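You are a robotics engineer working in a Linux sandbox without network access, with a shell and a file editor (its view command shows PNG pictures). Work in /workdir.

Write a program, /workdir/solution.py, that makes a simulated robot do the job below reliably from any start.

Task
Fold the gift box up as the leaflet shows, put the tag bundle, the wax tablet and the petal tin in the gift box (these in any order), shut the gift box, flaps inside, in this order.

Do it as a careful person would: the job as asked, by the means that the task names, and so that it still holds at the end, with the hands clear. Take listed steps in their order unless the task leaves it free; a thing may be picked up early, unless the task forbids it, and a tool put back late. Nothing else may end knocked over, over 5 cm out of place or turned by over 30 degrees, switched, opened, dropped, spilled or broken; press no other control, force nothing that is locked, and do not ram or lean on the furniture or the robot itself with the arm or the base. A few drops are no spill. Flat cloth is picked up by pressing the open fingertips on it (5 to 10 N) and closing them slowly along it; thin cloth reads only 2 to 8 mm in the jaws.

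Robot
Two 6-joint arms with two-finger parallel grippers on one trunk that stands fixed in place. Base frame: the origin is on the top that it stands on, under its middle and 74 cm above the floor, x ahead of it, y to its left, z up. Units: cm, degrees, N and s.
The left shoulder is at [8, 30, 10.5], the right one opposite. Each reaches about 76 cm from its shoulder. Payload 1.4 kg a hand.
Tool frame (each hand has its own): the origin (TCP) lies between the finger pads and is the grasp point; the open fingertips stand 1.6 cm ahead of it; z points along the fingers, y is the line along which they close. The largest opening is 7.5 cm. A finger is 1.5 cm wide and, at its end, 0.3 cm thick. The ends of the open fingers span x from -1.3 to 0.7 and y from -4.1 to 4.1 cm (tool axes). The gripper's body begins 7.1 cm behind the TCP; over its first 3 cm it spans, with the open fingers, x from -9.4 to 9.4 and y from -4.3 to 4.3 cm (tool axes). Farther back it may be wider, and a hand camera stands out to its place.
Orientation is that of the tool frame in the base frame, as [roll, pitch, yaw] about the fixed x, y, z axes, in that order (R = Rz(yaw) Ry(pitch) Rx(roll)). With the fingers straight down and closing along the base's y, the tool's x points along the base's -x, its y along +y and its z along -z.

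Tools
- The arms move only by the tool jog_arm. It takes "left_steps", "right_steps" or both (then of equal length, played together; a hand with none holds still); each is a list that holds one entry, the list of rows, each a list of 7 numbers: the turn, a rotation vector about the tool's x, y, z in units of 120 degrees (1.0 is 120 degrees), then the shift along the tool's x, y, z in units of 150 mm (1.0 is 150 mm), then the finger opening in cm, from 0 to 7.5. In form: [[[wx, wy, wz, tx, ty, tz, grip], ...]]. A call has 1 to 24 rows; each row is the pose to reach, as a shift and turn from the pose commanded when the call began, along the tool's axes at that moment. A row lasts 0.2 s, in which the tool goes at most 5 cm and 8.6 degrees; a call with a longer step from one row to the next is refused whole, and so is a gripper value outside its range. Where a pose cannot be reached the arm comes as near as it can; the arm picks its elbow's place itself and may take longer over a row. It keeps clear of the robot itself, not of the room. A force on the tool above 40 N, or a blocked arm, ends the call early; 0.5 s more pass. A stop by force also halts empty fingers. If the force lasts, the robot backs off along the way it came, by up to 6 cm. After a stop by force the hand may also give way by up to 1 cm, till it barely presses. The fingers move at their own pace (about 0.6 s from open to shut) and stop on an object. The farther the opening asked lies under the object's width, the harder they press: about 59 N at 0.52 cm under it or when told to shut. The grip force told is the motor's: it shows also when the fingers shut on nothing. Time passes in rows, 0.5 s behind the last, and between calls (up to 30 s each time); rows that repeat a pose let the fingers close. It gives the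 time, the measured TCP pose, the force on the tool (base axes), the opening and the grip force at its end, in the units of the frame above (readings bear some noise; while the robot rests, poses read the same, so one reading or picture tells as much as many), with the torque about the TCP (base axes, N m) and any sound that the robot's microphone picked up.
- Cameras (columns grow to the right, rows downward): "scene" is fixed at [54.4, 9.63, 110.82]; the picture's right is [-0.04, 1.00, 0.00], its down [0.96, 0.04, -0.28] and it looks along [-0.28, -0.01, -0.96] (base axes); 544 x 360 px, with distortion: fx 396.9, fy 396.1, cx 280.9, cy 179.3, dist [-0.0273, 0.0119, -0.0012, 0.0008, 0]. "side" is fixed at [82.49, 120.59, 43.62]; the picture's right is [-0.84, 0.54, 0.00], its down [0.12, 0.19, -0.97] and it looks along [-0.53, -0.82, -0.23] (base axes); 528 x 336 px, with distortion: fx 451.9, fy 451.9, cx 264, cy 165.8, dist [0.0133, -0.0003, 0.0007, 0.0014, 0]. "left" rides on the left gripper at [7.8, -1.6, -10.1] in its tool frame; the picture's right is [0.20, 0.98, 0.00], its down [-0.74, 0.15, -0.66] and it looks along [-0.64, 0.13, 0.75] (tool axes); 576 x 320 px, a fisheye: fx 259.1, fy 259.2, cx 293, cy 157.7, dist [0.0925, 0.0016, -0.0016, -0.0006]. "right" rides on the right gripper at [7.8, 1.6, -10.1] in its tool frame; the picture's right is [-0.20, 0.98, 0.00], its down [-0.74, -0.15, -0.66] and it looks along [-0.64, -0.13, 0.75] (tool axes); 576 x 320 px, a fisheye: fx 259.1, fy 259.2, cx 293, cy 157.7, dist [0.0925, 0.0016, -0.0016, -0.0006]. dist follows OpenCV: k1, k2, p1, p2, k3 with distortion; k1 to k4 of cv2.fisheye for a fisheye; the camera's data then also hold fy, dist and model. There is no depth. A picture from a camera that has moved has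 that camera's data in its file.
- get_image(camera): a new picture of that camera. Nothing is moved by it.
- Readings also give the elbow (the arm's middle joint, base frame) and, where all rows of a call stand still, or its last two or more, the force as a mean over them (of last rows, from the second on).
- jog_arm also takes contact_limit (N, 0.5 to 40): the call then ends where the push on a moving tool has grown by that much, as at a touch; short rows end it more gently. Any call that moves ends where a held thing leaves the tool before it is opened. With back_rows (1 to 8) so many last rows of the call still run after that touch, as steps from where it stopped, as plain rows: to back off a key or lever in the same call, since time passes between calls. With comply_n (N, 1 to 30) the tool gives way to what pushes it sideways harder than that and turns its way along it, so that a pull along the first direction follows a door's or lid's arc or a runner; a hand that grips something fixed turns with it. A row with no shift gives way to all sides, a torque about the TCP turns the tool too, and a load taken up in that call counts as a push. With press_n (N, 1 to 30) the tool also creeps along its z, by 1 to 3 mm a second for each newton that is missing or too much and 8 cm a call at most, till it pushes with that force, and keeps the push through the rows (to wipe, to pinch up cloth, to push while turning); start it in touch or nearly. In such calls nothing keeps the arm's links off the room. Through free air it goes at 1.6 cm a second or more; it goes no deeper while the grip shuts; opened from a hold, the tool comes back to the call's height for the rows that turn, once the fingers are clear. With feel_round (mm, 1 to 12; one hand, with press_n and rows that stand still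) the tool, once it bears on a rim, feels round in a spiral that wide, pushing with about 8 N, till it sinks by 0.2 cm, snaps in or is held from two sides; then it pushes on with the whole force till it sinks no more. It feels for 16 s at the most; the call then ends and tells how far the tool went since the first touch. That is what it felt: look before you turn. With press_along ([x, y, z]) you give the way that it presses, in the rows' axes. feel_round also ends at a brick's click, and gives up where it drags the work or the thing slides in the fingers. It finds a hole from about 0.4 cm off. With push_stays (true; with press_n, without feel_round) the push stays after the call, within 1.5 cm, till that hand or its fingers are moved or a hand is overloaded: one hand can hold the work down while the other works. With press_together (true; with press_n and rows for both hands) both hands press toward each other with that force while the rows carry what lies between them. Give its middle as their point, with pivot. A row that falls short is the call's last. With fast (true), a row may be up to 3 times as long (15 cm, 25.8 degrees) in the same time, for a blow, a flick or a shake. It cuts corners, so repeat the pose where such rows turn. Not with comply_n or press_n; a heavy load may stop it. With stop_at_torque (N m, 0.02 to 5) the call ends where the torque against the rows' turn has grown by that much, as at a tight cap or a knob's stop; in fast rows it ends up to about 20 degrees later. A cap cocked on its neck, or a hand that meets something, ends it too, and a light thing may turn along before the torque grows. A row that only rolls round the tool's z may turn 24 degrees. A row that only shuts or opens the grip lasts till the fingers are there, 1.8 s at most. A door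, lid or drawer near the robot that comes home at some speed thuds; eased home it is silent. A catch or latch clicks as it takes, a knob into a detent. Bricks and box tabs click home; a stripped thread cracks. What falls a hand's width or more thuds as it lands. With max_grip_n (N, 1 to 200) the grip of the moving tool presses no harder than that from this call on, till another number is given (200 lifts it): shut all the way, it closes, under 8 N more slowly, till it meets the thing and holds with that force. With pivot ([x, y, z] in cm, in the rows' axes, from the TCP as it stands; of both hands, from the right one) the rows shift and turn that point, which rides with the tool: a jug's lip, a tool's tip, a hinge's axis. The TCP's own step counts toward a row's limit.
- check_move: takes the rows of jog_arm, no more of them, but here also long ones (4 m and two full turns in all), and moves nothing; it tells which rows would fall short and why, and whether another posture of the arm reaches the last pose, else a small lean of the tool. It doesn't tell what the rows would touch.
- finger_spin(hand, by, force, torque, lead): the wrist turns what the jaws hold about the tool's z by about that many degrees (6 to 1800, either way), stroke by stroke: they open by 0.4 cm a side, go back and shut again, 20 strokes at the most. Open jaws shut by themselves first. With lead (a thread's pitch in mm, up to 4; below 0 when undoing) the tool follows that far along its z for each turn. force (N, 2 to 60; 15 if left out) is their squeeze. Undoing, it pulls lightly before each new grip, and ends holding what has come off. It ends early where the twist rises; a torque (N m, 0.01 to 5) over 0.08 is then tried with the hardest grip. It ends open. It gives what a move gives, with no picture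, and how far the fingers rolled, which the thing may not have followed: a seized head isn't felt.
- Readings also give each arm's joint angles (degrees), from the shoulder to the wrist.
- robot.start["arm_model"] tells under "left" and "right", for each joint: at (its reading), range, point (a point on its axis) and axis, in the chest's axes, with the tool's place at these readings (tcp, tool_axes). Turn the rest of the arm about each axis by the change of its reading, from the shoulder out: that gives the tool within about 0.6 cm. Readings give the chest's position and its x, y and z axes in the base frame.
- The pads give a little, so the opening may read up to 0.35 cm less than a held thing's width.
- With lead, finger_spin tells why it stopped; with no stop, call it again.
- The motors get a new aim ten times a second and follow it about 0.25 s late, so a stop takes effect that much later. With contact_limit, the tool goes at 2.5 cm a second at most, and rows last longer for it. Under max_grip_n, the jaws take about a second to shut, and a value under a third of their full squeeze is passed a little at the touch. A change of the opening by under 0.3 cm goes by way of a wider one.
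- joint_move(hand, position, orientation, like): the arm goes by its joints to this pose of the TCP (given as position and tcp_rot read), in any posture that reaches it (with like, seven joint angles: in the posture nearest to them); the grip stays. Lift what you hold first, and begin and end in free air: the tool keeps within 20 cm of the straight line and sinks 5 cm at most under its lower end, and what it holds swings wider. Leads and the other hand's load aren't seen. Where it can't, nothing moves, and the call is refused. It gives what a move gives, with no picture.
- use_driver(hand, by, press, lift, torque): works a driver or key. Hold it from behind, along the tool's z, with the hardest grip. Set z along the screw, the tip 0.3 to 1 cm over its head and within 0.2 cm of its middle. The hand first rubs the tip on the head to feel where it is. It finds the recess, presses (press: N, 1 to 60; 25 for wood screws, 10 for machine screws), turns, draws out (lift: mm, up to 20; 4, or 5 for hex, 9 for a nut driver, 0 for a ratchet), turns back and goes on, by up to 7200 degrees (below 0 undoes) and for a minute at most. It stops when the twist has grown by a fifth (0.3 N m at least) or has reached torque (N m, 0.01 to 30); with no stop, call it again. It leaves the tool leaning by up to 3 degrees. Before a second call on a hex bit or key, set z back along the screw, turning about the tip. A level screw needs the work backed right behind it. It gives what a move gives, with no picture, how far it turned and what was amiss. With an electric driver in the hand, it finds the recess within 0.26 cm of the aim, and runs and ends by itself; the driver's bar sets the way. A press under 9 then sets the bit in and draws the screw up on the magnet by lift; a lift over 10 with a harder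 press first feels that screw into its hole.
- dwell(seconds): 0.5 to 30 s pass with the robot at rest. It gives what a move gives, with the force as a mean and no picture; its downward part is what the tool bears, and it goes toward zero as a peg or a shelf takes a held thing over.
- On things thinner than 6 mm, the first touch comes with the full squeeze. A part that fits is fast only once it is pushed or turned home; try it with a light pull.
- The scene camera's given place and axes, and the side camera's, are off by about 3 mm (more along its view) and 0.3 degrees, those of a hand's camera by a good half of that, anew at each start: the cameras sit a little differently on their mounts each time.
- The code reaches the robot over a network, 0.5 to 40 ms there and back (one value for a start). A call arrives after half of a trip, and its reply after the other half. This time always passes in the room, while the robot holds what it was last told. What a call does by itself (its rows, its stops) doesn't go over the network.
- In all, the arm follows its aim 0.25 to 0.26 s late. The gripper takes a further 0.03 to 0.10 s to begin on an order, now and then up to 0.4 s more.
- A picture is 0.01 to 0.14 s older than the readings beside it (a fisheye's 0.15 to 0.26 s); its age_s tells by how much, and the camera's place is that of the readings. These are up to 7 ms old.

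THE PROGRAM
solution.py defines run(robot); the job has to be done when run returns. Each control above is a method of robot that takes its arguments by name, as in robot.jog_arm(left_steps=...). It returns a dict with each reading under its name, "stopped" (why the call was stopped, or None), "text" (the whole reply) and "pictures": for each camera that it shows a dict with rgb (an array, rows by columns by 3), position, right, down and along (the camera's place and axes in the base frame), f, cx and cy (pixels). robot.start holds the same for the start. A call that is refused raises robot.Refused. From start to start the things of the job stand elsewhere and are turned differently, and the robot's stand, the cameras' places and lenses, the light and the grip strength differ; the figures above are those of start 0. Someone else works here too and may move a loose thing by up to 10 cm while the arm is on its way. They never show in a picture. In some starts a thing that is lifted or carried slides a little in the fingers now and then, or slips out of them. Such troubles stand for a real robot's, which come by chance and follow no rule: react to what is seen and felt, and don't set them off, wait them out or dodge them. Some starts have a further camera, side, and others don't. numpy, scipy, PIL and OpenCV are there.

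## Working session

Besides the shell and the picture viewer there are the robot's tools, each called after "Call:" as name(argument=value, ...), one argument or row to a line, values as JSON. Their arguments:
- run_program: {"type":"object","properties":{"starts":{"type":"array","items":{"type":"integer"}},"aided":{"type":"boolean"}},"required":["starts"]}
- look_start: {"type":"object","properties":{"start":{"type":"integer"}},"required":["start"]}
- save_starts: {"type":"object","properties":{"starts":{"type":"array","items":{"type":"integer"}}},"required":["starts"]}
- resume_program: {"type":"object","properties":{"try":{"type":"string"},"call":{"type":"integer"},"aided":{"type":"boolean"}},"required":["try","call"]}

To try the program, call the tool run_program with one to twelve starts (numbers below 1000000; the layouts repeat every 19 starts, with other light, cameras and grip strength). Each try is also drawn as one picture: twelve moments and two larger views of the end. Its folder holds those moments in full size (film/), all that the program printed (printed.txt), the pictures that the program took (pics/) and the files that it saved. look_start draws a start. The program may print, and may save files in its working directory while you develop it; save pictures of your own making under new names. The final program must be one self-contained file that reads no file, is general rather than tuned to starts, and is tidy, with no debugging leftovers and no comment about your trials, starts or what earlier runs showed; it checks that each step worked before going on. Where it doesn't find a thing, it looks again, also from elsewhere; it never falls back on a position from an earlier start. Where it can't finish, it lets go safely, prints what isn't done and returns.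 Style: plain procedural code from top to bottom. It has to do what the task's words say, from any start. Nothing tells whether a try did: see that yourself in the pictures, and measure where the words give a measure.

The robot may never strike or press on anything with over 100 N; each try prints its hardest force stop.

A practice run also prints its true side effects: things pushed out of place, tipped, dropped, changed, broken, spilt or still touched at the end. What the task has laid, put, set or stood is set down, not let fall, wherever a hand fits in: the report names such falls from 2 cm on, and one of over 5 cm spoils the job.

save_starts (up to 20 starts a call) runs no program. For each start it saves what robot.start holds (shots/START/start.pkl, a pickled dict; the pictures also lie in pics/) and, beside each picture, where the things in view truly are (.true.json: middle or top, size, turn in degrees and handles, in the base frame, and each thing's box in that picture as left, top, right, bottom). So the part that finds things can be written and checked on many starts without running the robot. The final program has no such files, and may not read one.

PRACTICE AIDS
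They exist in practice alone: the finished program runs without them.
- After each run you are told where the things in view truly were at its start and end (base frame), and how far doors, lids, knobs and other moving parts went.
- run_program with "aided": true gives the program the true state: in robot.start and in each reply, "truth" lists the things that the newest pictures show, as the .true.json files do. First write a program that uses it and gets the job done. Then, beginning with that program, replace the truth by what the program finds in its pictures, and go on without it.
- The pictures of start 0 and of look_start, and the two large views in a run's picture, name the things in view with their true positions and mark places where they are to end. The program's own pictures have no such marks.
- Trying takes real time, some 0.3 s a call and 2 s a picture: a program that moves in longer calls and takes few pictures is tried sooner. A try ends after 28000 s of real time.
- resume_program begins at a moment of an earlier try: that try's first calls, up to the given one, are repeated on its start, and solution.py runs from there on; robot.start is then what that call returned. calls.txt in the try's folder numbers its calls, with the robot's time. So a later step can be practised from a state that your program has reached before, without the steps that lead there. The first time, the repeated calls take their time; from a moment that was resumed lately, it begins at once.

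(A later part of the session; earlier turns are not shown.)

```bash
cd /workdir && cat src/g_job.py
```

```text
# ---------------------------------------------------------------- steps
# A step has the ways to make it, notes what it is expected to bring about, and tells whether it is made.

SLOTS = {"tag bundle": (-0.2, 5.0, 0), "wax tablet": (-0.2, -5.5, 0), "petal tin": (-0.2, -0.5, 90)}


def folding(label, result, least, ways, *arguments, handy=2.8):
    """A fold is made once the angles named in its expected result add up to `least`."""
    return {"label": label, "ways": lambda: ways(*arguments), "loose": list(result), "handy": handy,
            "expect": lambda: WORLD.update(folds={**WORLD["folds"], **result}),
            "made": lambda: sum(WORLD["folds"][name] for name in result) >= least}


def shifting(goal):
    ways = ways_to_carry if is_tray() else ways_to_drag
    return {"label": "move the box within reach", "ways": lambda: ways(goal), "expect": lambda: move_box(goal), "loose": ["box"],
            "made": lambda: is_near(WORLD["box"], {"pose": goal})}


def putting(name, label, goals, made):
    def expect():
        WORLD["things"] = {**WORLD["things"], name: goals()[0][1]}

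    return {"label": label, "ways": lambda: ways_to_put(name, goals()), "expect": expect, "loose": [name], "made": made, "handy": 3.0}


def packing(name):
    def is_packed():
        x, y, _ = apply(inverse(WORLD["box"]) @ WORLD["things"][name], filling(name)[:, :3]).T
        return -5.5 < x.min() and x.max() < 4.5 and np.abs(y).max() < 8

    slot = shifted(CARD * UP) @ on_table(*SLOTS[name])
    return putting(name, "put the %s in" % name, lambda: [(0, WORLD["box"] @ slot)] if stands_safely() else [], is_packed)


def parking(name, ground):
    return putting(name, "move the %s aside" % name, lambda: free_spots(name, ground),
                   lambda: is_inside(name) or distance_from(ground, name) > 2)


TRAY = [folding("raise a side", {("side", s): 83}, 68, ways_to_raise_side, s) for s in (1, -1)] \
    + [folding("turn an ear in", {(ear, s): 81}, 62, ways_to_turn_ear, (ear, s)) for s in (1, -1) for ear in ("front ear", "back ear")] \
    + [folding("raise the front wall", {"front": 52, "top": 1}, 38, ways_to_raise_front),
       folding("crease the front wall's top", {"top": 47, "inner": 6}, 36, ways_to_crease_top),
       dict(folding("lock the inner wall", {"front": 89, "top": 78, "inner": 101}, 0, ways_to_roll_wall),
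            made=lambda: is_tray() and WORLD["clicks"] > 1)]
BACK = [folding("raise the back wall", {"back": 48, "lid": 0}, 30, ways_to_raise_back)]
LID = [folding("turn a wing in", {("wing", s): 84}, 74, ways_to_turn_wing, s) for s in (1, -1)] \
    + [folding("turn the flap in", {"flap": 70}, 48, ways_to_turn_flap)]
PACK = [packing(name) for name in SLOTS]
SHUT = [folding("shut the lid", {"back": 87, "lid": 93}, 174, ways_to_shut, handy=1.5)]


def set_bounds():
    """The room behind, right and left that is known to be free: what the robot and the things take up, and sides where the floor is seen."""
    balls = np.vstack([arm_balls(hand, ARM[hand]["home"], WIDE) + [0, 0, 0, 1.5] for hand in HANDS]
                      + [[*ARM[hand]["points"][0], 9] for hand in HANDS] + [[*T[:3, 3], 13.5] for T in WORLD["things"].values()] + [[0, 0, 0, 7]])
    ahead, aside, _ = apply(inverse(WORLD["table"]), balls[:, :3]).T
    WORLD["bounds"] = ((ahead - balls[:, 3]).min(), (aside - balls[:, 3]).min() - 50 * WORLD["open"][-1],
                       (aside + balls[:, 3]).max() + 50 * WORLD["open"][1])


def distance_from(ground, name):
    """How far a thing lies from points on the table."""
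    return cdist(ground, apply(WORLD["things"][name], filling(name)[:, :3])[:, :2]).min() - 1


def free_spots(name, ground):
    """Places for a thing, with their costs: surely on the table, in easy reach, and clear of that ground and of all else."""
    spots, bases = [], [ARM[hand]["points"][0][:2] for hand in HANDS]
    taken = np.array([[0, 0]] + [T[:2, 3] for other, T in WORLD["things"].items() if other != name])
    known = apply(inverse(WORLD["table"]), [[*place, 0] for place in [*bases, *taken, WORLD["things"][name][:2, 3]]])
    for base, radius, azimuth in itertools.product(bases, (18, 24, 31, 38), range(-105, 106, 15)):
        spot = on_table(*base, azimuth) @ on_table(radius, 0, 0)
        ahead, aside, _ = apply(inverse(WORLD["table"]), spot[:3, 3])
        clearance, crowd, way = (cdist(points, [spot[:2, 3]]).min() for points in (ground, taken, [WORLD["things"][name][:2, 3]]))
        if known[:, 0].min() < ahead < -6.5 and known[:, 1].min() - 1 < aside < known[:, 1].max() + 1 and clearance > 7.5 and crowd > 10:
            spots.append((way / 60 + 8 / min(clearance, 18), spot))
    return sorted(spots, key=lambda spot: spot[0])[:8]


def stands_at_edge():
    """Poses of the blank with its front over the table's edge, the handiest first."""
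    middle = apply(inverse(WORLD["table"]), [18, 0, 0])[1]
    return [WORLD["table"] @ shifted([-2, middle + aside, 0]) for aside in (1.5, 0, -1.5, 4, -4, 7, -7, 11, -11)]


def stands_on_table():
    """Poses of the tray on the table that it can be taken to without touching the mast, the handiest first."""
    points = np.vstack(list(box_points(np.eye(4), WORLD["folds"]).values()))
    wide = 1 if WORLD["open"][1] or not WORLD["open"][-1] else -1
    for s, (x, y), yaw in itertools.product((wide, -wide), ((22, -4), (22, 3), (25, 0), (20, -8), (20, 8), (28, -6)), (-85, -120, 0, -40)):
        box = on_table(x, y * s, yaw * s)
        beyond = apply(inverse(WORLD["table"]) @ box, GRIDS["floor"])[:, 0].max()
        if beyond < 2 and min(gap(carried(T, np.c_[points, 0 * points[:, 0]]), MAST) for T in on_the_way(box, 6)[1:]) > 0.5:
            yield box


def plan(step):
    return cheapest(choose(options) for options in step["ways"]())


def swept_ground(goal):
    """The points of the table that the box passes low over on its way to a goal."""
    points = np.vstack(list(box_points(np.eye(4), WORLD["folds"]).values()))
    return np.vstack([apply(box, points[points[:, 2] < 6])[:, :2] for box in on_the_way(goal, 8)])


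def rehearse(box, steps):
    """What the steps would cost with the box standing there: more for things that must give way, and for steps that can't be made."""
    real, ground = {key: WORLD[key] for key in ("box", "folds", "things")}, swept_ground(box)
    spots = {name: free_spots(name, ground) for name in THINGS if not parking(name, ground)["made"]()}
    if not all(spots.values()):
        return np.inf
    WORLD["things"] = {**WORLD["things"], **{name: spots[name][0][1] for name in spots}}
    move_box(box)
    costs = []
    for step in steps:
        cost = plan(step)[0]
        if cost >= IMPOSSIBLE:
            break
        costs.append(cost / step["handy"])
        step["expect"]()
    WORLD.update(real)
    if costs: print("   rehearse", box[:2, 3], "%.0f" % yaw_of(box), np.round(costs, 1))  # DEV
    return 2.2 * max(costs) + len(spots) / 2 + 3 * (1 - len(costs) / len(steps)) ** 0.5 if costs else np.inf


def relocate(stands, steps):
    """Take the box to the stand that suits the steps best, after moving aside what lies in its way."""
    cost, goal = cheapest((rehearse(box, steps), box) for box in stands())
    if cost == np.inf:
        return False
    make([parking(name, swept_ground(goal)) for name in THINGS])
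    return attempt(shifting(goal))


# ---------------------------------------------------------------- carrying steps out

def retire():
    """Both hands go to where they wait, the higher one first."""
    done = [reach(hand, rest_stop(hand), np.inf) for hand in sorted(HANDS, key=lambda hand: -aimed(hand)[2, 3])]
    for hand in HANDS:
        ARM[hand]["slack"] = np.zeros(6)
    return all(done)


def views(hand, count):
    """Stops with ample room from which a hand's camera sees the box, in postures as unlike each other as can be."""
    chance, shape = np.random.default_rng(0), box_shape()
    target = apply(WORLD["box"], [-3, 0, shape[0].maxes[2]])
    R, distances = Rotation.from_quat(chance.normal(size=(9000, 4))).as_matrix(), chance.uniform(20, 38, 9000)
    sights = np.outer(distances, [-0.35, 0, 0.94]) + ARM[hand]["mount"][:3, 3]
    tools = pose(R, target + chance.normal(0, [3, 3, 0], (9000, 3)) - np.einsum("nij,nj->ni", R, sights))
    qs = joints_for(hand, tools)
    good = (room(hand, qs) > 12) & (np.abs(qs[:, 0]) < 80) & (tools[:, 2, 3] > target[2] + 9) & (tools[:, 2, 2] < -0.5)
    options = [(distance / 100, [stop(T, WIDE, shape=shape)]) for distance, T in zip(distances[good], tools[good])]
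    stops = [path[0] for cost, path in shortlist(hand, options, 16 * count) if cost < 1.5]
    postures, chosen = np.array([joints_for(hand, point["pose"]) * [1, 1, 1, 1, 1, 0.6] for point in stops]), [0] * bool(stops)
    while len(chosen) < min(count, len(stops)):
        chosen.append(cdist(postures, postures[chosen]).min(1).argmax())
    return [stops[k] for k in sorted(chosen, key=lambda k: postures[k, 5])]


def tour(hand, stops, camera):
    """A camera's pictures with the hand at each of the stops that it can get to."""
    retire()
    return [look(camera) for point in stops if shortlist(hand, [(0, [dict(point, shape=box_shape())])], 1) and reach(hand, point)]


def look_round(count):
    """Pictures by each hand from so many sides of the box, and of the scene with each arm swung aside and with both at rest."""
    pictures = [picture for hand in HANDS for picture in tour(hand, views(hand, count), hand)]
    pictures += [picture for hand in HANDS for picture in tour(hand, [rest_stop(hand, 70)], "scene")]
    retire()
    return pictures + [look("scene")]


def look_aside():
    """Pictures by each hand of the table beyond its arm, which hides it from the scene's camera."""
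    return [picture for hand in HANDS for picture in tour(hand, [rest_stop(hand, 12, (-35, 32, -5, 33, 98))], hand)]


def examine(pictures, loose, before):
    """Take stock from these pictures and the scene's; failing that, look again from elsewhere."""
    return observe(pictures + [look("scene")], loose, before) or observe(look_round(2), loose, before) \
        or observe(look_aside() + look_round(1), loose, before)


def back_out(hand):
    """Stop pushing, set down a thing that is held, let go and draw the fingers back."""
    T, width = aimed(hand), WORLD["readings"][hand + "_width"]
    grip = min(WIDE, width + 1.5 * (width > ARM[hand]["grip"] + 0.08))
    if width > ARM[hand]["grip"] + 3:
        T = shifted((1.3 - T[2, 3]) * UP) @ T
    follow({hand: [stop(T, ARM[hand]["grip"], step=0.6)]}, rest=1)
    T = aimed(hand)
    follow({hand: [stop(T, grip)]}, rest=2)
    for way in (-6 * T[:3, 2], 6 * UP, -3 * T[:3, 2], 3 * UP):
        if follow({hand: [stop(shifted(way) @ T, grip, step=1.0)]}):
            break


def shut_lid(paths):
    """Plough the lid over, tuck its flap in till it is seen to be behind the front wall, and only then press the lid home."""
    behind, ahead = paths

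    def run_rows(rows):
        return work({behind: lid_path(paths[behind][0]["stance"], rows), ahead: front_path(paths[ahead][0]["stance"], rows)})

    going = work({hand: path[:4 + len(PLOUGHING)] for hand, path in paths.items()})
    for _ in range(3):
        if going and run_rows(TUCKING):
            WORLD["folds"] = {**WORLD["folds"], "back": 90, "lid": 88, "flap": 88}
            observe([look(ahead), look(behind), look("scene")], ["lid", "flap"], WORLD["folds"])
            if WORLD["folds"]["lid"] > 80 and WORLD["folds"]["flap"] > 75:
                return run_rows(PRESSING)
        going = going and run_rows(LIFTING)
    return False


def perform(paths):
    """Run the working hand's path, while the other waits, holds the box down, or runs its own in step."""
    worker, helper = paths
    if len(paths[helper]) == len(paths[worker]):
        return shut_lid(paths) if "stance" in paths[worker][0] else work(paths)
    if len(paths[helper]) == 1:
        return work({worker: paths[worker]}, max_grip_n=25 if "thing" in paths[worker][0] else 200)
    return follow({helper: paths[helper]}) and work({worker: paths[worker]}, max_grip_n=200) and follow({helper: paths[helper][-2::-1]})


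def approach(step, limit):
    """Bring the hands to a step and look again from there, till its plan begins where they are. Gives that plan, if one costs less than the limit."""
    seen = False
    for _ in range(5):
        cost, paths = plan(step)
        if _ != 1: show(step["label"], cost, paths)  # DEV
        if cost >= limit:
            break
        if seen and all(is_near(aimed(hand), path[0]) for hand, path in paths.items()):
            return paths
        seen = retire() and all(reach(hand, paths[hand][0]) for hand in reversed(paths))
        pictures = [look(hand) for hand in paths if len(paths[hand]) > 1]
        seen = examine(pictures, [name for name in step["loose"] if name in THINGS], WORLD["folds"]) and seen
        for picture in pictures:
            ARM[picture["camera"]]["slack"] = picture["slack"]
    retire()
    return None


def attempt(step, limit=IMPOSSIBLE):
    """Run a step and look at what came of it. False if there is no way to do it, or its outcome isn't made out."""
    paths = approach(step, limit)
    if not paths:
        return False
    before, busy = WORLD["folds"], [hand for hand in paths if len(paths[hand]) > 1]
    WORLD["clicks"] *= is_tray()
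    if not perform(paths):
        print("   FAILED")  # DEV
        for hand in busy:
            back_out(hand)
    pictures = [look(hand) for hand in busy]
    retire()
    step["expect"]()
    seen = examine(pictures, step["loose"], before)
    tell("after " + step["label"], full=True)  # DEV
    for hand in busy:
        ARM[hand]["failed"] = [] if step["made"]() else [*ARM[hand]["failed"], inverse(WORLD["box"]) @ paths[hand][0]["pose"]]
    if not seen:
        raise Unfinished("could not see what came of trying to " + step["label"])
    return True


def make(steps, stands=None):
    """Make the steps in their order, each till it is seen to be made. Where the hands can't get at one, the box goes to another stand."""
    tries = [0] * len(steps)
    while due := [k for k, step in enumerate(steps) if not step["made"]()]:
        step, tries[due[0]] = steps[due[0]], tries[due[0]] + 1
        choosy = stands and tries[due[0]] == 1
        if tries[due[0]] > 5 or not (attempt(step, step["handy"] if choosy else IMPOSSIBLE)
                                     or stands and relocate(stands, [steps[k] for k in due]) or choosy):
            raise Unfinished("could not " + step["label"])


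# ---------------------------------------------------------------- the job

def calibrate():
    """Look at the flat blank from all round, to learn where the hands truly are. Gives the pictures once they all agree."""
    for _ in range(3):
        pictures = look_round(6)
        search_box(pictures[-1:], range(-180, 180, 15))
        fit_calibration(pictures)
        print("cal", len(pictures), np.array([outline_share([picture]) for picture in pictures]), ARM["left"]["errors"][:9], ARM["right"]["errors"][:9])  # DEV
        cameras = [picture["camera"] for picture in pictures]
        if min(map(cameras.count, HANDS)) > 2 and all(outline_share([picture]) > 0.5 for picture in pictures):
            return pictures
        for hand in HANDS:
            set_errors(hand, np.zeros(15))
    raise Unfinished("could not make out the flat gift box")


def survey(robot):
    """Find the blank, the table's edge and the things."""
    WORLD.update(robot=robot, readings=dict(robot.start), slip=np.zeros(6), box=np.eye(4), folds=dict.fromkeys(FOLDS, 0.0), things={}, clicks=0)
    for hand in HANDS:
        set_up_arm(hand, robot.start)
    scene = develop(robot.start["pictures"]["scene"], "scene")
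    search_box([scene], range(-180, 180, 15))
    WORLD["table"], WORLD["open"] = find_table(scene)
    set_bounds()
    pictures = calibrate()
    for name in THINGS:
        if not (find_thing(pictures[::-1], name, 65) or find_thing(look_aside() + look_round(1), name, 65)):
            raise Unfinished("could not find the " + name)
    checked(pictures, list(THINGS), dict(WORLD), WORLD["folds"], True)  # DEV
    set_bounds()


def run(robot):
    try:
        survey(robot)
        make(TRAY, stands_at_edge)
        for steps in (BACK, LID, PACK, PACK + LID + SHUT):
            make(steps, stands_on_table)
        print("Done: the gift box is folded, packed and shut.")
    except (Unfinished, robot.Refused) as reason:
        print("Not done: %s." % reason)
```

```bash
cd /workdir && cat src/d_plan.py src/e_track.py
```

```text
# ---------------------------------------------------------------- keeping clear

EASY, IMPOSSIBLE = 2.2, 10.0  # costs of plans

# Balls (x, y, z, radius) that fill a finger (y from its pad outward) and the rest of a hand, in the tool's frame.
FINGER = np.array([[-0.1, 0.2, 1.1, 0.5], [-0.6, 0.3, -0.2, 0.8], [-0.5, 0.5, -1.8, 1.0], [-2.2, 0.5, -1.9, 1.0],
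                   [-0.8, 1.0, -4.2, 1.4], [-3.6, 0.9, -3.8, 1.3], [-6.0, 0.7, -5.1, 1.3], [-8.5, 0.5, -5.9, 1.2],
                   [-1.0, 0.6, -6.3, 1.6]])
PALM = np.array([[-0.6, -3, -8, 1.5], [-0.6, 3, -8, 1.5], [-0.6, 0, -8, 1.5], [-8, -3, -8, 1.5], [-8, 3, -8, 1.5],
                 [-8, 0, -8.3, 1.8], [-4.4, -3, -8, 1.5], [-4.4, 3, -8, 1.5], [-4.4, 0, -10.5, 3], [-4.4, 0, -13.5, 3],
                 [-4.4, 0, -16.7, 3.6], [1, 0, -11.3, 0.9], [3.2, 0, -11.3, 1.1], [5.5, 0, -11.3, 1.3]])
MAST = np.array([[0, 0, 1.5, 4.4], [0, 0, 6, 3]] + [[-0.243 * z, 0, 8 + z, 1.8] for z in range(2, 50, 3)])
# Balls that fill the shoulder, upper arm, forearm and wrist in the square posture, from the arm's foot.
LINKS = [np.array([[x, 0, z, radius] for x, z, radius in balls]) for balls in (
    [(2, 10.5, 4.8)], [(2, z, 3.4) for z in (16, 21, 26, 31)],
    [(2, 37, 4.5), (3, 42.5, 5.4), (7, 43, 4), (11, 43, 3.5), (15, 43, 3.5), (19, 43, 3.5), (23, 43, 4), (26.5, 43, 4.3)],
    [(30.5, 38, 3.6), (30.5, 35.5, 3.3), (33.8, 35.5, 3.7)])]


def carried(T, balls):
    centres = apply(T, balls[..., :3])
    return np.concatenate([centres, np.broadcast_to(balls[..., 3:], centres.shape[:-1] + (1,))], -1)


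def hand_balls(hand, grip):
    """The fingers' balls, from the tips back and in pairs, then the rest of the hand's."""
    fingers = np.stack([FINGER, FINGER * [1, -1, 1, 1]], 1).reshape(-1, 4)
    shut = np.vstack([fingers, PALM, [8.3, -1.6 * SIDE[hand], -10.8, 1.7]])
    outward = np.zeros_like(shut)
    outward[:len(fingers), 1] = np.sign(fingers[:, 1]) / 2
    return shut + np.multiply.outer(grip, outward)


def arm_balls(hand, q, grip, truly=True):
    """Balls that fill the hand and then the arm, where they truly are or where the motors think they are."""
    links, foot = link_motions(hand, q + truly * unseen(hand, q)), np.r_[ARM[hand]["points"][0, :2], 0, 0]
    balls = np.concatenate([carried(links[-1] @ ARM[hand]["tool"], hand_balls(hand, grip))]
                           + [carried(T, own + foot) for T, own in zip(links, LINKS)], -2)
    return balls + truly * np.r_[ARM[hand]["shift"], 0]


HAND = 2 * len(FINGER) + len(PALM) + 1


def gap(a, b):
    """The least distance between two sets of balls."""
    a, b = np.reshape(a, (-1, 4)), np.reshape(b, (-1, 4))
    return (cdist(a[:, :3], b[:, :3]) - a[:, 3:] - b[:, 3]).min(initial=99.0)


def plates():
    """Balls that fill the arms' feet and the plates that they stand on."""
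    return [[*(ARM[hand]["points"][0][:2] + [0, y]), *((-4.5, 5.5) if y else (3, 4))] for hand in HANDS for y in (-7.5, -4, 0, 4, 7.5)]


def self_gap(hand, q, grip):
    balls = arm_balls(hand, np.atleast_2d(q), grip, False)
    own = np.linalg.norm(balls[:, :HAND, None, :3] - balls[:, None, HAND:HAND + 10, :3], axis=3)
    return min(gap(balls, MAST), gap(balls[:, :HAND], plates()), (own - balls[:, :HAND, None, 3] - balls[:, None, HAND:HAND + 10, 3]).min())


def box_points(box, folds):
    """Points all over the card, panel by panel."""
    poses = panel_poses(folds)
    return {name: apply(box @ poses[name], GRIDS[name]) for name in PANELS}


def box_shape(changes=None, touched=(), box=None):
    """The box, with some folds changed, as an obstacle: all of it for a hand, less the touched panels for its fingers."""
    points = box_points(WORLD["box"] if box is None else box, {**WORLD["folds"], **(changes or {})})
    untouched = [points[name] for name in points if name not in touched]
    return cKDTree(np.vstack(list(points.values()))), np.vstack(untouched + [-99 * UP])


def swept(folds, touched=()):
    """The shape that the box sweeps on its way through folds."""
    shapes = [box_shape(each, touched) for each in folds]
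    return cKDTree(np.unique(np.vstack([tree.data for tree, _ in shapes]), axis=0)), np.unique(np.vstack([rest for _, rest in shapes]), axis=0)


def finger_gap(T, grip, points):
    x, y, z = apply(inverse(T), points).T
    y = np.abs(y) - grip / 2
    thickness = np.minimum(0.76 - 0.29 * z, 2.2)
    slope = 0.75 * (z - np.interp(x, [-9.4, -6, -4, -2, -0.7, 0.7], [-5, -3.9, -2.4, 0, 1.6, 3.4]))
    return np.max([-y, y - thickness, x - 0.6, -9.4 - x, z - 1.6, -7.1 - z, slope], axis=0).min()


def filling(name):
    """Balls that fill a thing, in its own frame."""
    length, width, height = THINGS[name]
    spots = [(x, y) for x in np.linspace(-1, 1, 5) * (length / 2 - 0.9) for y in np.linspace(-1, 1, 3) * (width / 2 - 0.9)]
    return np.array([[x, y, height - 0.9, 1.0] for x, y in spots if length > width or np.hypot(x, y) < width / 2 - 0.6])


def thing_balls(but=()):
    return np.vstack([plates()] + [carried(T, filling(name)) for name, T in WORLD["things"].items() if name not in but])


def box_gap(shape, balls):
    return min(9, (shape[0].query(balls[:, :3], distance_upper_bound=9)[0] - balls[:, 3]).min())


def margins(hand, path, qs):
    """How much room a path leaves to each kind of obstacle, in units of what is just comfortable; the quick checks come first."""
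    grip, thing = np.array([point["grip"] for point in path]), path[0].get("thing")
    yield "joints", min(room(hand, qs).min() - 2, 100 - np.abs(np.diff(qs, axis=0)).max(initial=0)) / 8
    balls = arm_balls(hand, qs, grip)
    ahead, aside, height = np.moveaxis(apply(inverse(WORLD["table"]), balls[..., :3]), -1, 0)
    yield "table", (np.maximum(ahead, height) - balls[..., 3])[:, 4:HAND].min() / 0.7
    behind, right, left = WORLD["bounds"]
    yield "walls", (np.min([ahead + height / 2 - behind, aside - right, left - aside], axis=0) - balls[..., 3]).min()
    told = qs + lag_for(hand, qs, [point["push"] for point in path])
    yield "lag", room(hand, told).min() / 2
    yield "itself", (self_gap(hand, told, grip) - 1.3) / 1.5
    yield "things", gap(balls[:, :HAND], thing_balls([thing])) / 0.8
    shaped = [(point, own[len(FINGER) * 2:]) for point, own in zip(path, balls) if "shape" in point]
    yield "palm", min([box_gap(point["shape"], own) for point, own in shaped] + [9])
    yield "fingers", min([finger_gap(point["pose"], point["grip"], point["shape"][1]) for point, _ in shaped] + [9]) / 0.4
    loads = [(point["shape"], carried(point["load"], filling(thing))) for point in path if "load" in point]
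    yield "load", min([min(box_gap(shape, load), gap(load, [*MAST, *plates()]) / 4) for shape, load in loads] + [9]) / 0.3


def strain(margin):
    return np.exp(-max(margin, -3)) + (IMPOSSIBLE + 2) * (margin < 0)


def path_joints(hand, path):
    return joints_for(hand, np.array([point["pose"] for point in path]))


def is_near(T, point):
    D = T - point["pose"]
    return np.linalg.norm(D[:3, 3]) < 2.5 and np.linalg.norm(D[:3, :3]) < 0.25


def shortlist(hand, options, count):
    """The best few of the possible (cost, path) options, with what they cost once their lack of room is counted.
    One that begins where the hand is counts as cheaper, and one like a try that has failed as dearer."""
    best, marks = [], [(-1, aimed(hand))] + [(0.5, WORLD["box"] @ T) for T in ARM[hand]["failed"]]
    options = [(cost + sum(more for more, T in marks if len(path) > 1 and is_near(T, path[0])), path) for cost, path in options]
    for cost, path in sorted(options, key=lambda option: option[0]):
        limit = best[-1][0] if len(best) == count else IMPOSSIBLE
        if cost > limit:
            break
        for _, margin in margins(hand, path, path_joints(hand, path)):
            cost += strain(margin)
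            if cost > limit:
                break
        else:
            best = sorted(best + [(cost, path)], key=lambda option: option[0])[:count]
    return best


def both_ways(hand, path):
    """An arm's balls at each stop of a path: where they truly are, and where the motors are told to be."""
    qs, grip = path_joints(hand, path), np.array([point["grip"] for point in path])
    return np.array([arm_balls(hand, qs, grip), arm_balls(hand, qs + lag_for(hand, qs, [point["push"] for point in path]), grip, False)])


def arms_gap(first, second):
    """The least gap between two arms; paths of the same length are run side by side."""
    if first.shape == second.shape:
        return min(gap(a, b) for a, b in zip(np.concatenate(first), np.concatenate(second)))
    return min(gap(a, b) for a, b in zip(first, second))


def choose(options):
    """The pair of paths, one of each hand's options, that leaves most room, and its cost."""
    lists, best = [], (np.inf, None)
    for hand, count in zip(options, (24, 150)):
        lists.append([(cost, path, both_ways(hand, path)) for cost, path in shortlist(hand, options[hand], count)])
        if not lists[-1]:
            return best
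    for first, second in sorted(itertools.product(*lists), key=lambda pair: pair[0][0] + pair[1][0]):
        if first[0] + second[0] > best[0] - 0.1:
            break
        cost = first[0] + second[0] + strain((arms_gap(first[2], second[2]) - 1) / 2)
        if cost < best[0]:
            best = (cost, dict(zip(options, (first[1], second[1]))))
    return best


def cheapest(plans):
    """The first easy one of the (cost, plan) pairs, or else the best."""
    best = (np.inf, None)
    for count, plan in enumerate(plans):
        best = min(best, plan, key=lambda option: option[0])
        if best[0] < min(EASY + 0.15 * count, IMPOSSIBLE):
            break
    return best


def reach(hand, goal, limit=IMPOSSIBLE):
    """Swing a hand through free air to a stop, by the shortest way found that keeps clear, if that costs less than the limit."""
    first, last, grip = ARM[hand]["aim"], joints_for(hand, goal["pose"]), max(goal["grip"], ARM[hand]["grip"])
    if np.abs(first - last).max() < 0.5 and goal["grip"] == ARM[hand]["grip"]:
        return True
    other, shape, chance = both_ways(OTHER[hand], [here(OTHER[hand])]), box_shape(), np.random.default_rng(0)

    def leeway(qs):
        path = [stop(T, grip, shape=shape) for T in true_pose(hand, qs)]
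        for name, margin in margins(hand, path, qs):
            yield margin / {"joints": 1, "walls": 1, "fingers": 4}.get(name, 2)
        yield (arms_gap(both_ways(hand, path), other) - 1) / 2

    def cost_of(way, most):
        way = [first, *way]
        qs = np.vstack([np.linspace(a, b, 2 + int(np.abs((b - a) * [1, 1, 1, 0.7, 0.6, 0.4]).max() / 4)) for a, b in zip(way, way[1:])])
        cost = len(qs) / 80
        for margin, allowance in zip(leeway(qs), allowances):
            cost += strain(margin + allowance)
            if cost > most:
                break
        return cost

    allowances = [max(0, 0.1 - min(ends)) for ends in zip(leeway(first[None]), leeway(last[None]))]
    raised = [[joints_for(hand, shifted(height * UP) @ true_pose(hand, q)) for q in (first, last)] for height in (5, 10, 16)]
    ways = [[last]] + [way + [last] for a, b in raised for way in ([a], [b], [a, b], [a, ARM[hand]["home"], b])]
    for a, b, c in chance.normal([0, -5, -15, 0, 0, 0], [20, 12, 15, 20, 15, 25], (150, 3, 6)):
        ways += [[(first + last) / 2 + a, last], [first + 0.7 * b, (first + 3 * last) / 4 + 0.7 * c, last]]
    best = (np.inf, None)
    for count, way in enumerate(ways):
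        best = min(best, (cost_of(way, best[0]), way), key=lambda option: option[0])
        if best[0] < min(1.5 + count / 16, IMPOSSIBLE):
            break
    if best[0] > 4: print("   reach", hand, "%.1f" % best[0])  # DEV
    if best[0] > limit or not swing(hand, best[1], goal["grip"]):
        return False
    miss = between(chain(hand, last)[0], read_pose(hand))
    if np.linalg.norm(miss[:3]) > 0.8 or np.linalg.norm(miss[3:]) > 2:
        print("   resync", hand, miss)  # DEV
        ARM[hand]["told"] = ARM[hand]["told"] @ nudge(miss)
        return follow({hand: [goal]}, rest=1)
    return True


# ---------------------------------------------------------------- keeping track of the box

FOLDS = list(PANELS)[1:]


def fit_box(pictures, prior, spread, reaches):
    """Fit the box's pose and folds to the pictures."""
    def adopt(x):
        WORLD.update(box=on_table(*x[:3]), folds=dict(zip(FOLDS, x[3:].tolist())))

    fit_outline(pictures, adopt, box_values(), prior, spread, 0.5, reaches)


def box_values():
    return np.r_[WORLD["box"][:2, 3], yaw_of(WORLD["box"]), [WORLD["folds"][name] for name in FOLDS]]


def scan_folds(pictures, loose, guesses):
    """Find the angles of the loose folds that the pictures bear out best: from the guesses and the best of a coarse grid,
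    each fold is tried at all its angles, alone and with the one before it making up for it."""
    def merit(angles):
        WORLD["folds"] = {**WORLD["folds"], **dict(zip(loose, angles))}
        seen = [(agreement(picture)[0] @ [1, -0.4], overlap(picture)) for picture in pictures]
        return np.vdot(seen, [(1, 0.02) if picture["camera"] in HANDS else (2, 0.15) for picture in pictures]) - np.abs(angles - guesses[0]).sum() / 8

    moves = dict(zip(loose, np.eye(len(loose))))
    moves = [moves[name] - moves[PANELS[name][0]] for name in loose if PANELS[name][0] in loose] + list(moves.values())
    grid = [np.r_[pair, guesses[1][2:]] for pair in itertools.product(range(0, 101, 6), repeat=2) if 1 < len(loose) < 4]
    ends = []
    for best in guesses[:len(loose)] + sorted(grid, key=merit)[-2:]:
        for move in moves[::-1]:
            tries = [best + change * move for change in range(-120, 121, 3)]
            best = max([best] + [angles for angles in tries if np.abs((angles - 52) * move).max() < 60], key=merit)
        ends.append(best)
    merit(max(ends, key=merit))


def outline_share(pictures):
    """The share of the box's outline that is seen where it should be."""
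    seen, expected = sum(agreement(picture)[1] * (1 if picture["camera"] in HANDS else 3) for picture in pictures)
    return seen / max(expected, 150)


def track_box(pictures, loose, before):
    """Find the box near where it is expected, with its loose folds at any angle. Gives the share of its outline that is seen."""
    prior, guesses = box_values(), [np.array([folds[name] for name in loose], float) for folds in (WORLD["folds"], before)]
    spread = np.r_[0.5, 0.5, 2, [30 if name in loose else 0.7 + 1.8 * (WORLD["folds"][name] > 8) for name in FOLDS]]
    for picture in pictures:
        place_camera(picture)
    fit_box(pictures, prior, spread, (24, 16, 10, 6))
    if loose:
        scan_folds(pictures, loose, guesses)
    fit_box(pictures, prior, spread, (10, 7, 5, 3, 3))
    return outline_share(pictures)


# ---------------------------------------------------------------- finding the things

def oval(x, y, a, b):
    return [x, y] + turn(UP, np.arange(0, 360, 15))[:, :2, 0] * [a, b]


# What the things look like from above: patches of colour, the whole top first.
LOOKS = {"tag bundle": [((215, 200, 172), mirrored([(4, 2.4), (-4, 2.4)])), ((130, 52, 70), mirrored([(-1.85, 2.4), (-2.8, 2.4)])),
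                        ((100, 55, 125), oval(1.85, 0.05, 1.15, 1.1)), ((190, 140, 55), oval(1.85, 0.05, 0.45, 0.45)),
                        ((70, 80, 40), oval(0.3, 0.55, 0.5, 0.25))],
         "wax tablet": [((220, 172, 68), mirrored([(3.1, 1.9), (-3.1, 1.9)])), ((65, 80, 30), mirrored([(2.4, 0), (-1.6, 0.8), (-2.6, 0.5)]))],
         "petal tin": [((215, 212, 205), oval(0, 0, 2.3, 2.3)), ((240, 230, 210), oval(0, 0, 1.9, 1.9)), ((200, 60, 80), oval(0.7, 0, 0.85, 0.85)),
                       ((175, 160, 145), oval(-0.75, 0, 0.2, 1.4))]}
TABLE_COLOUR, CARD_COLOUR = (185, 170, 142), (45, 85, 55)


def tints(rgb):
    """Two tints and the fine detail of an image, none of which changes much with the light."""
    red, green, blue = np.moveaxis(np.log(cv2.GaussianBlur(rgb, (0, 0), 1.3) + 8), 2, 0)
    fine, coarse = (cv2.GaussianBlur(np.log(rgb.sum(2) + 24), (0, 0), size) for size in (0.8, 2.5))
    return np.dstack([red - green, blue - green, 0.1 * np.tanh((fine - coarse) / 0.08)])


def likeness(name, ground, yaw):
    """A thing from above at four pixels a cm, and a mask of it with a little of the ground."""
    image, mask = np.full((176, 176, 3), ground, np.float32), np.zeros((176, 176), np.float32)
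    for colour, outline in LOOKS[name]:
        corners = [np.int32(np.round(16 * np.array(outline) @ turn(UP, -yaw)[:2, :2] + 87.5))]
        cv2.fillPoly(image, corners, colour)
        cv2.polylines(cv2.fillPoly(mask, corners, 1), corners, True, 1, 20)
    image, mask = (cv2.resize(each, (44, 44), interpolation=cv2.INTER_AREA) for each in (image, mask))
    return tints(image), np.uint8(mask > 0.5)


def match_thing(picture, name, middle, radius):
    """The best match for a thing's top near a place, on the table and not on another thing: its score, up to 1, and the thing's pose."""
    frame, grid = shifted([*middle, THINGS[name][2]]), np.arange(-radius - 5.375, radius + 5.4, 0.25)
    above = tints(from_above(picture, picture["smooth"], frame, grid, grid))
    above += np.random.default_rng(0).normal(0, 0.02, above.shape)
    places = middle + np.stack(np.meshgrid(grid[:-43], grid[:-43]), -1) + 5.375
    allowed = np.abs((places - WORLD["table"][:2, 3]) @ WORLD["table"][:2, 0] + 21) < 25
    for other in set(WORLD["things"]) - {name}:
        allowed &= np.linalg.norm(places - WORLD["things"][other][:2, 3], axis=2) > 3.5

    def match(ground, yaw):
        image, mask = likeness(name, ground, yaw)
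        scores = np.where(allowed, cv2.matchTemplate(above, image, cv2.TM_CCOEFF_NORMED, mask=mask), 0)
        return scores.max(), ground, yaw, *places.reshape(-1, 2)[scores.argmax()]

    _, ground, yaw, *_ = max(match(ground, yaw) for ground in (TABLE_COLOUR, CARD_COLOUR) for yaw in range(0, 360, 15))
    score, _, yaw, x, y = max(match(ground, yaw + change) for change in range(-10, 11, 2))
    return score, on_table(x, y, yaw)


def find_thing(pictures, name, radius):
    """Note where a thing is, if one of the pictures shows it within so many cm of where it should be."""
    middle, best = WORLD["things"].get(name, shifted([15, 0, 0]))[:2, 3], (0.6, None)
    for picture in pictures:
        if best[0] < 0.75:
            best = max(best, match_thing(picture, name, middle, radius), key=lambda match: match[0])
    if best[1] is not None:
        WORLD["things"] = {**WORLD["things"], name: best[1]}
    return best[1] is not None


# ---------------------------------------------------------------- taking stock

# The folds that a locked front wall holds fast.
LOCKED = {"top": 78, "inner": 101, ("side", 1): 89, ("side", -1): 89, ("front ear", 1): 90, ("front ear", -1): 90}


def is_tray():
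    """Only a locked front wall stays upright."""
    return WORLD["folds"]["front"] > 78


def is_inside(name):
    x, y, _ = apply(inverse(WORLD["box"]), WORLD["things"][name][:3, 3])
    return abs(x) < FRONT and abs(y) < FLANK


def move_box(box):
    """Note that the box, and what is in it, now stands there."""
    change = box @ inverse(WORLD["box"])
    WORLD["things"] = {name: change @ T if is_inside(name) else T for name, T in WORLD["things"].items()}
    WORLD["box"] = box


def find_box(pictures, loose, before):
    """Find the box as it is expected; failing that, elsewhere, then folded as before, then folded anyhow."""
    box, folds, bent = WORLD["box"], WORLD["folds"], [name for name in loose if name in FOLDS]
    best = (0.66, box, folds)
    for turns, start, names, enough in (((-40, -20, 0, 20, 40) * ("box" in loose), folds, bent, 0.85), (range(-80, 81, 20), folds, bent, 0.8),
                                        (range(-80, 81, 20), before, bent, 0.7), (range(-80, 81, 20), before, FOLDS, 0.7)):
        WORLD.update(box=box, folds=start)
        if turns:
            search_box(pictures, turns)
        share = track_box(pictures, names, before)
        if share < 0.85: print("   share", "%.2f" % share)  # DEV
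        if share > best[0] + 0.04:
            best = (share, WORLD["box"], WORLD["folds"])
        if best[0] > enough:
            break
    if best[1] is not WORLD["box"]:
        WORLD.update(box=best[1], folds=best[2])
        track_box(pictures, [], before)
    WORLD.update(box=box, folds=best[2])
    move_box(best[1])
    if is_tray():
        WORLD["folds"] = {**WORLD["folds"], **LOCKED}
    return best[0] > 0.7


def observe(pictures, loose, before):
    """Update the box and the things from pictures, the scene's last. `loose` names what may have changed. False if any of it isn't made out."""
    expected = dict(WORLD)  # DEV
    seen = find_box(pictures, loose, before)
    found = [name for name in THINGS if (name in loose or not is_inside(name)) and find_thing(pictures[(name in loose) - 1:], name, 13)]
    seen = all([name in found or find_thing(pictures[::-1], name, 65) for name in loose if name in THINGS]) and seen
    checked(pictures, loose, expected, before, seen)  # DEV
    return seen
```

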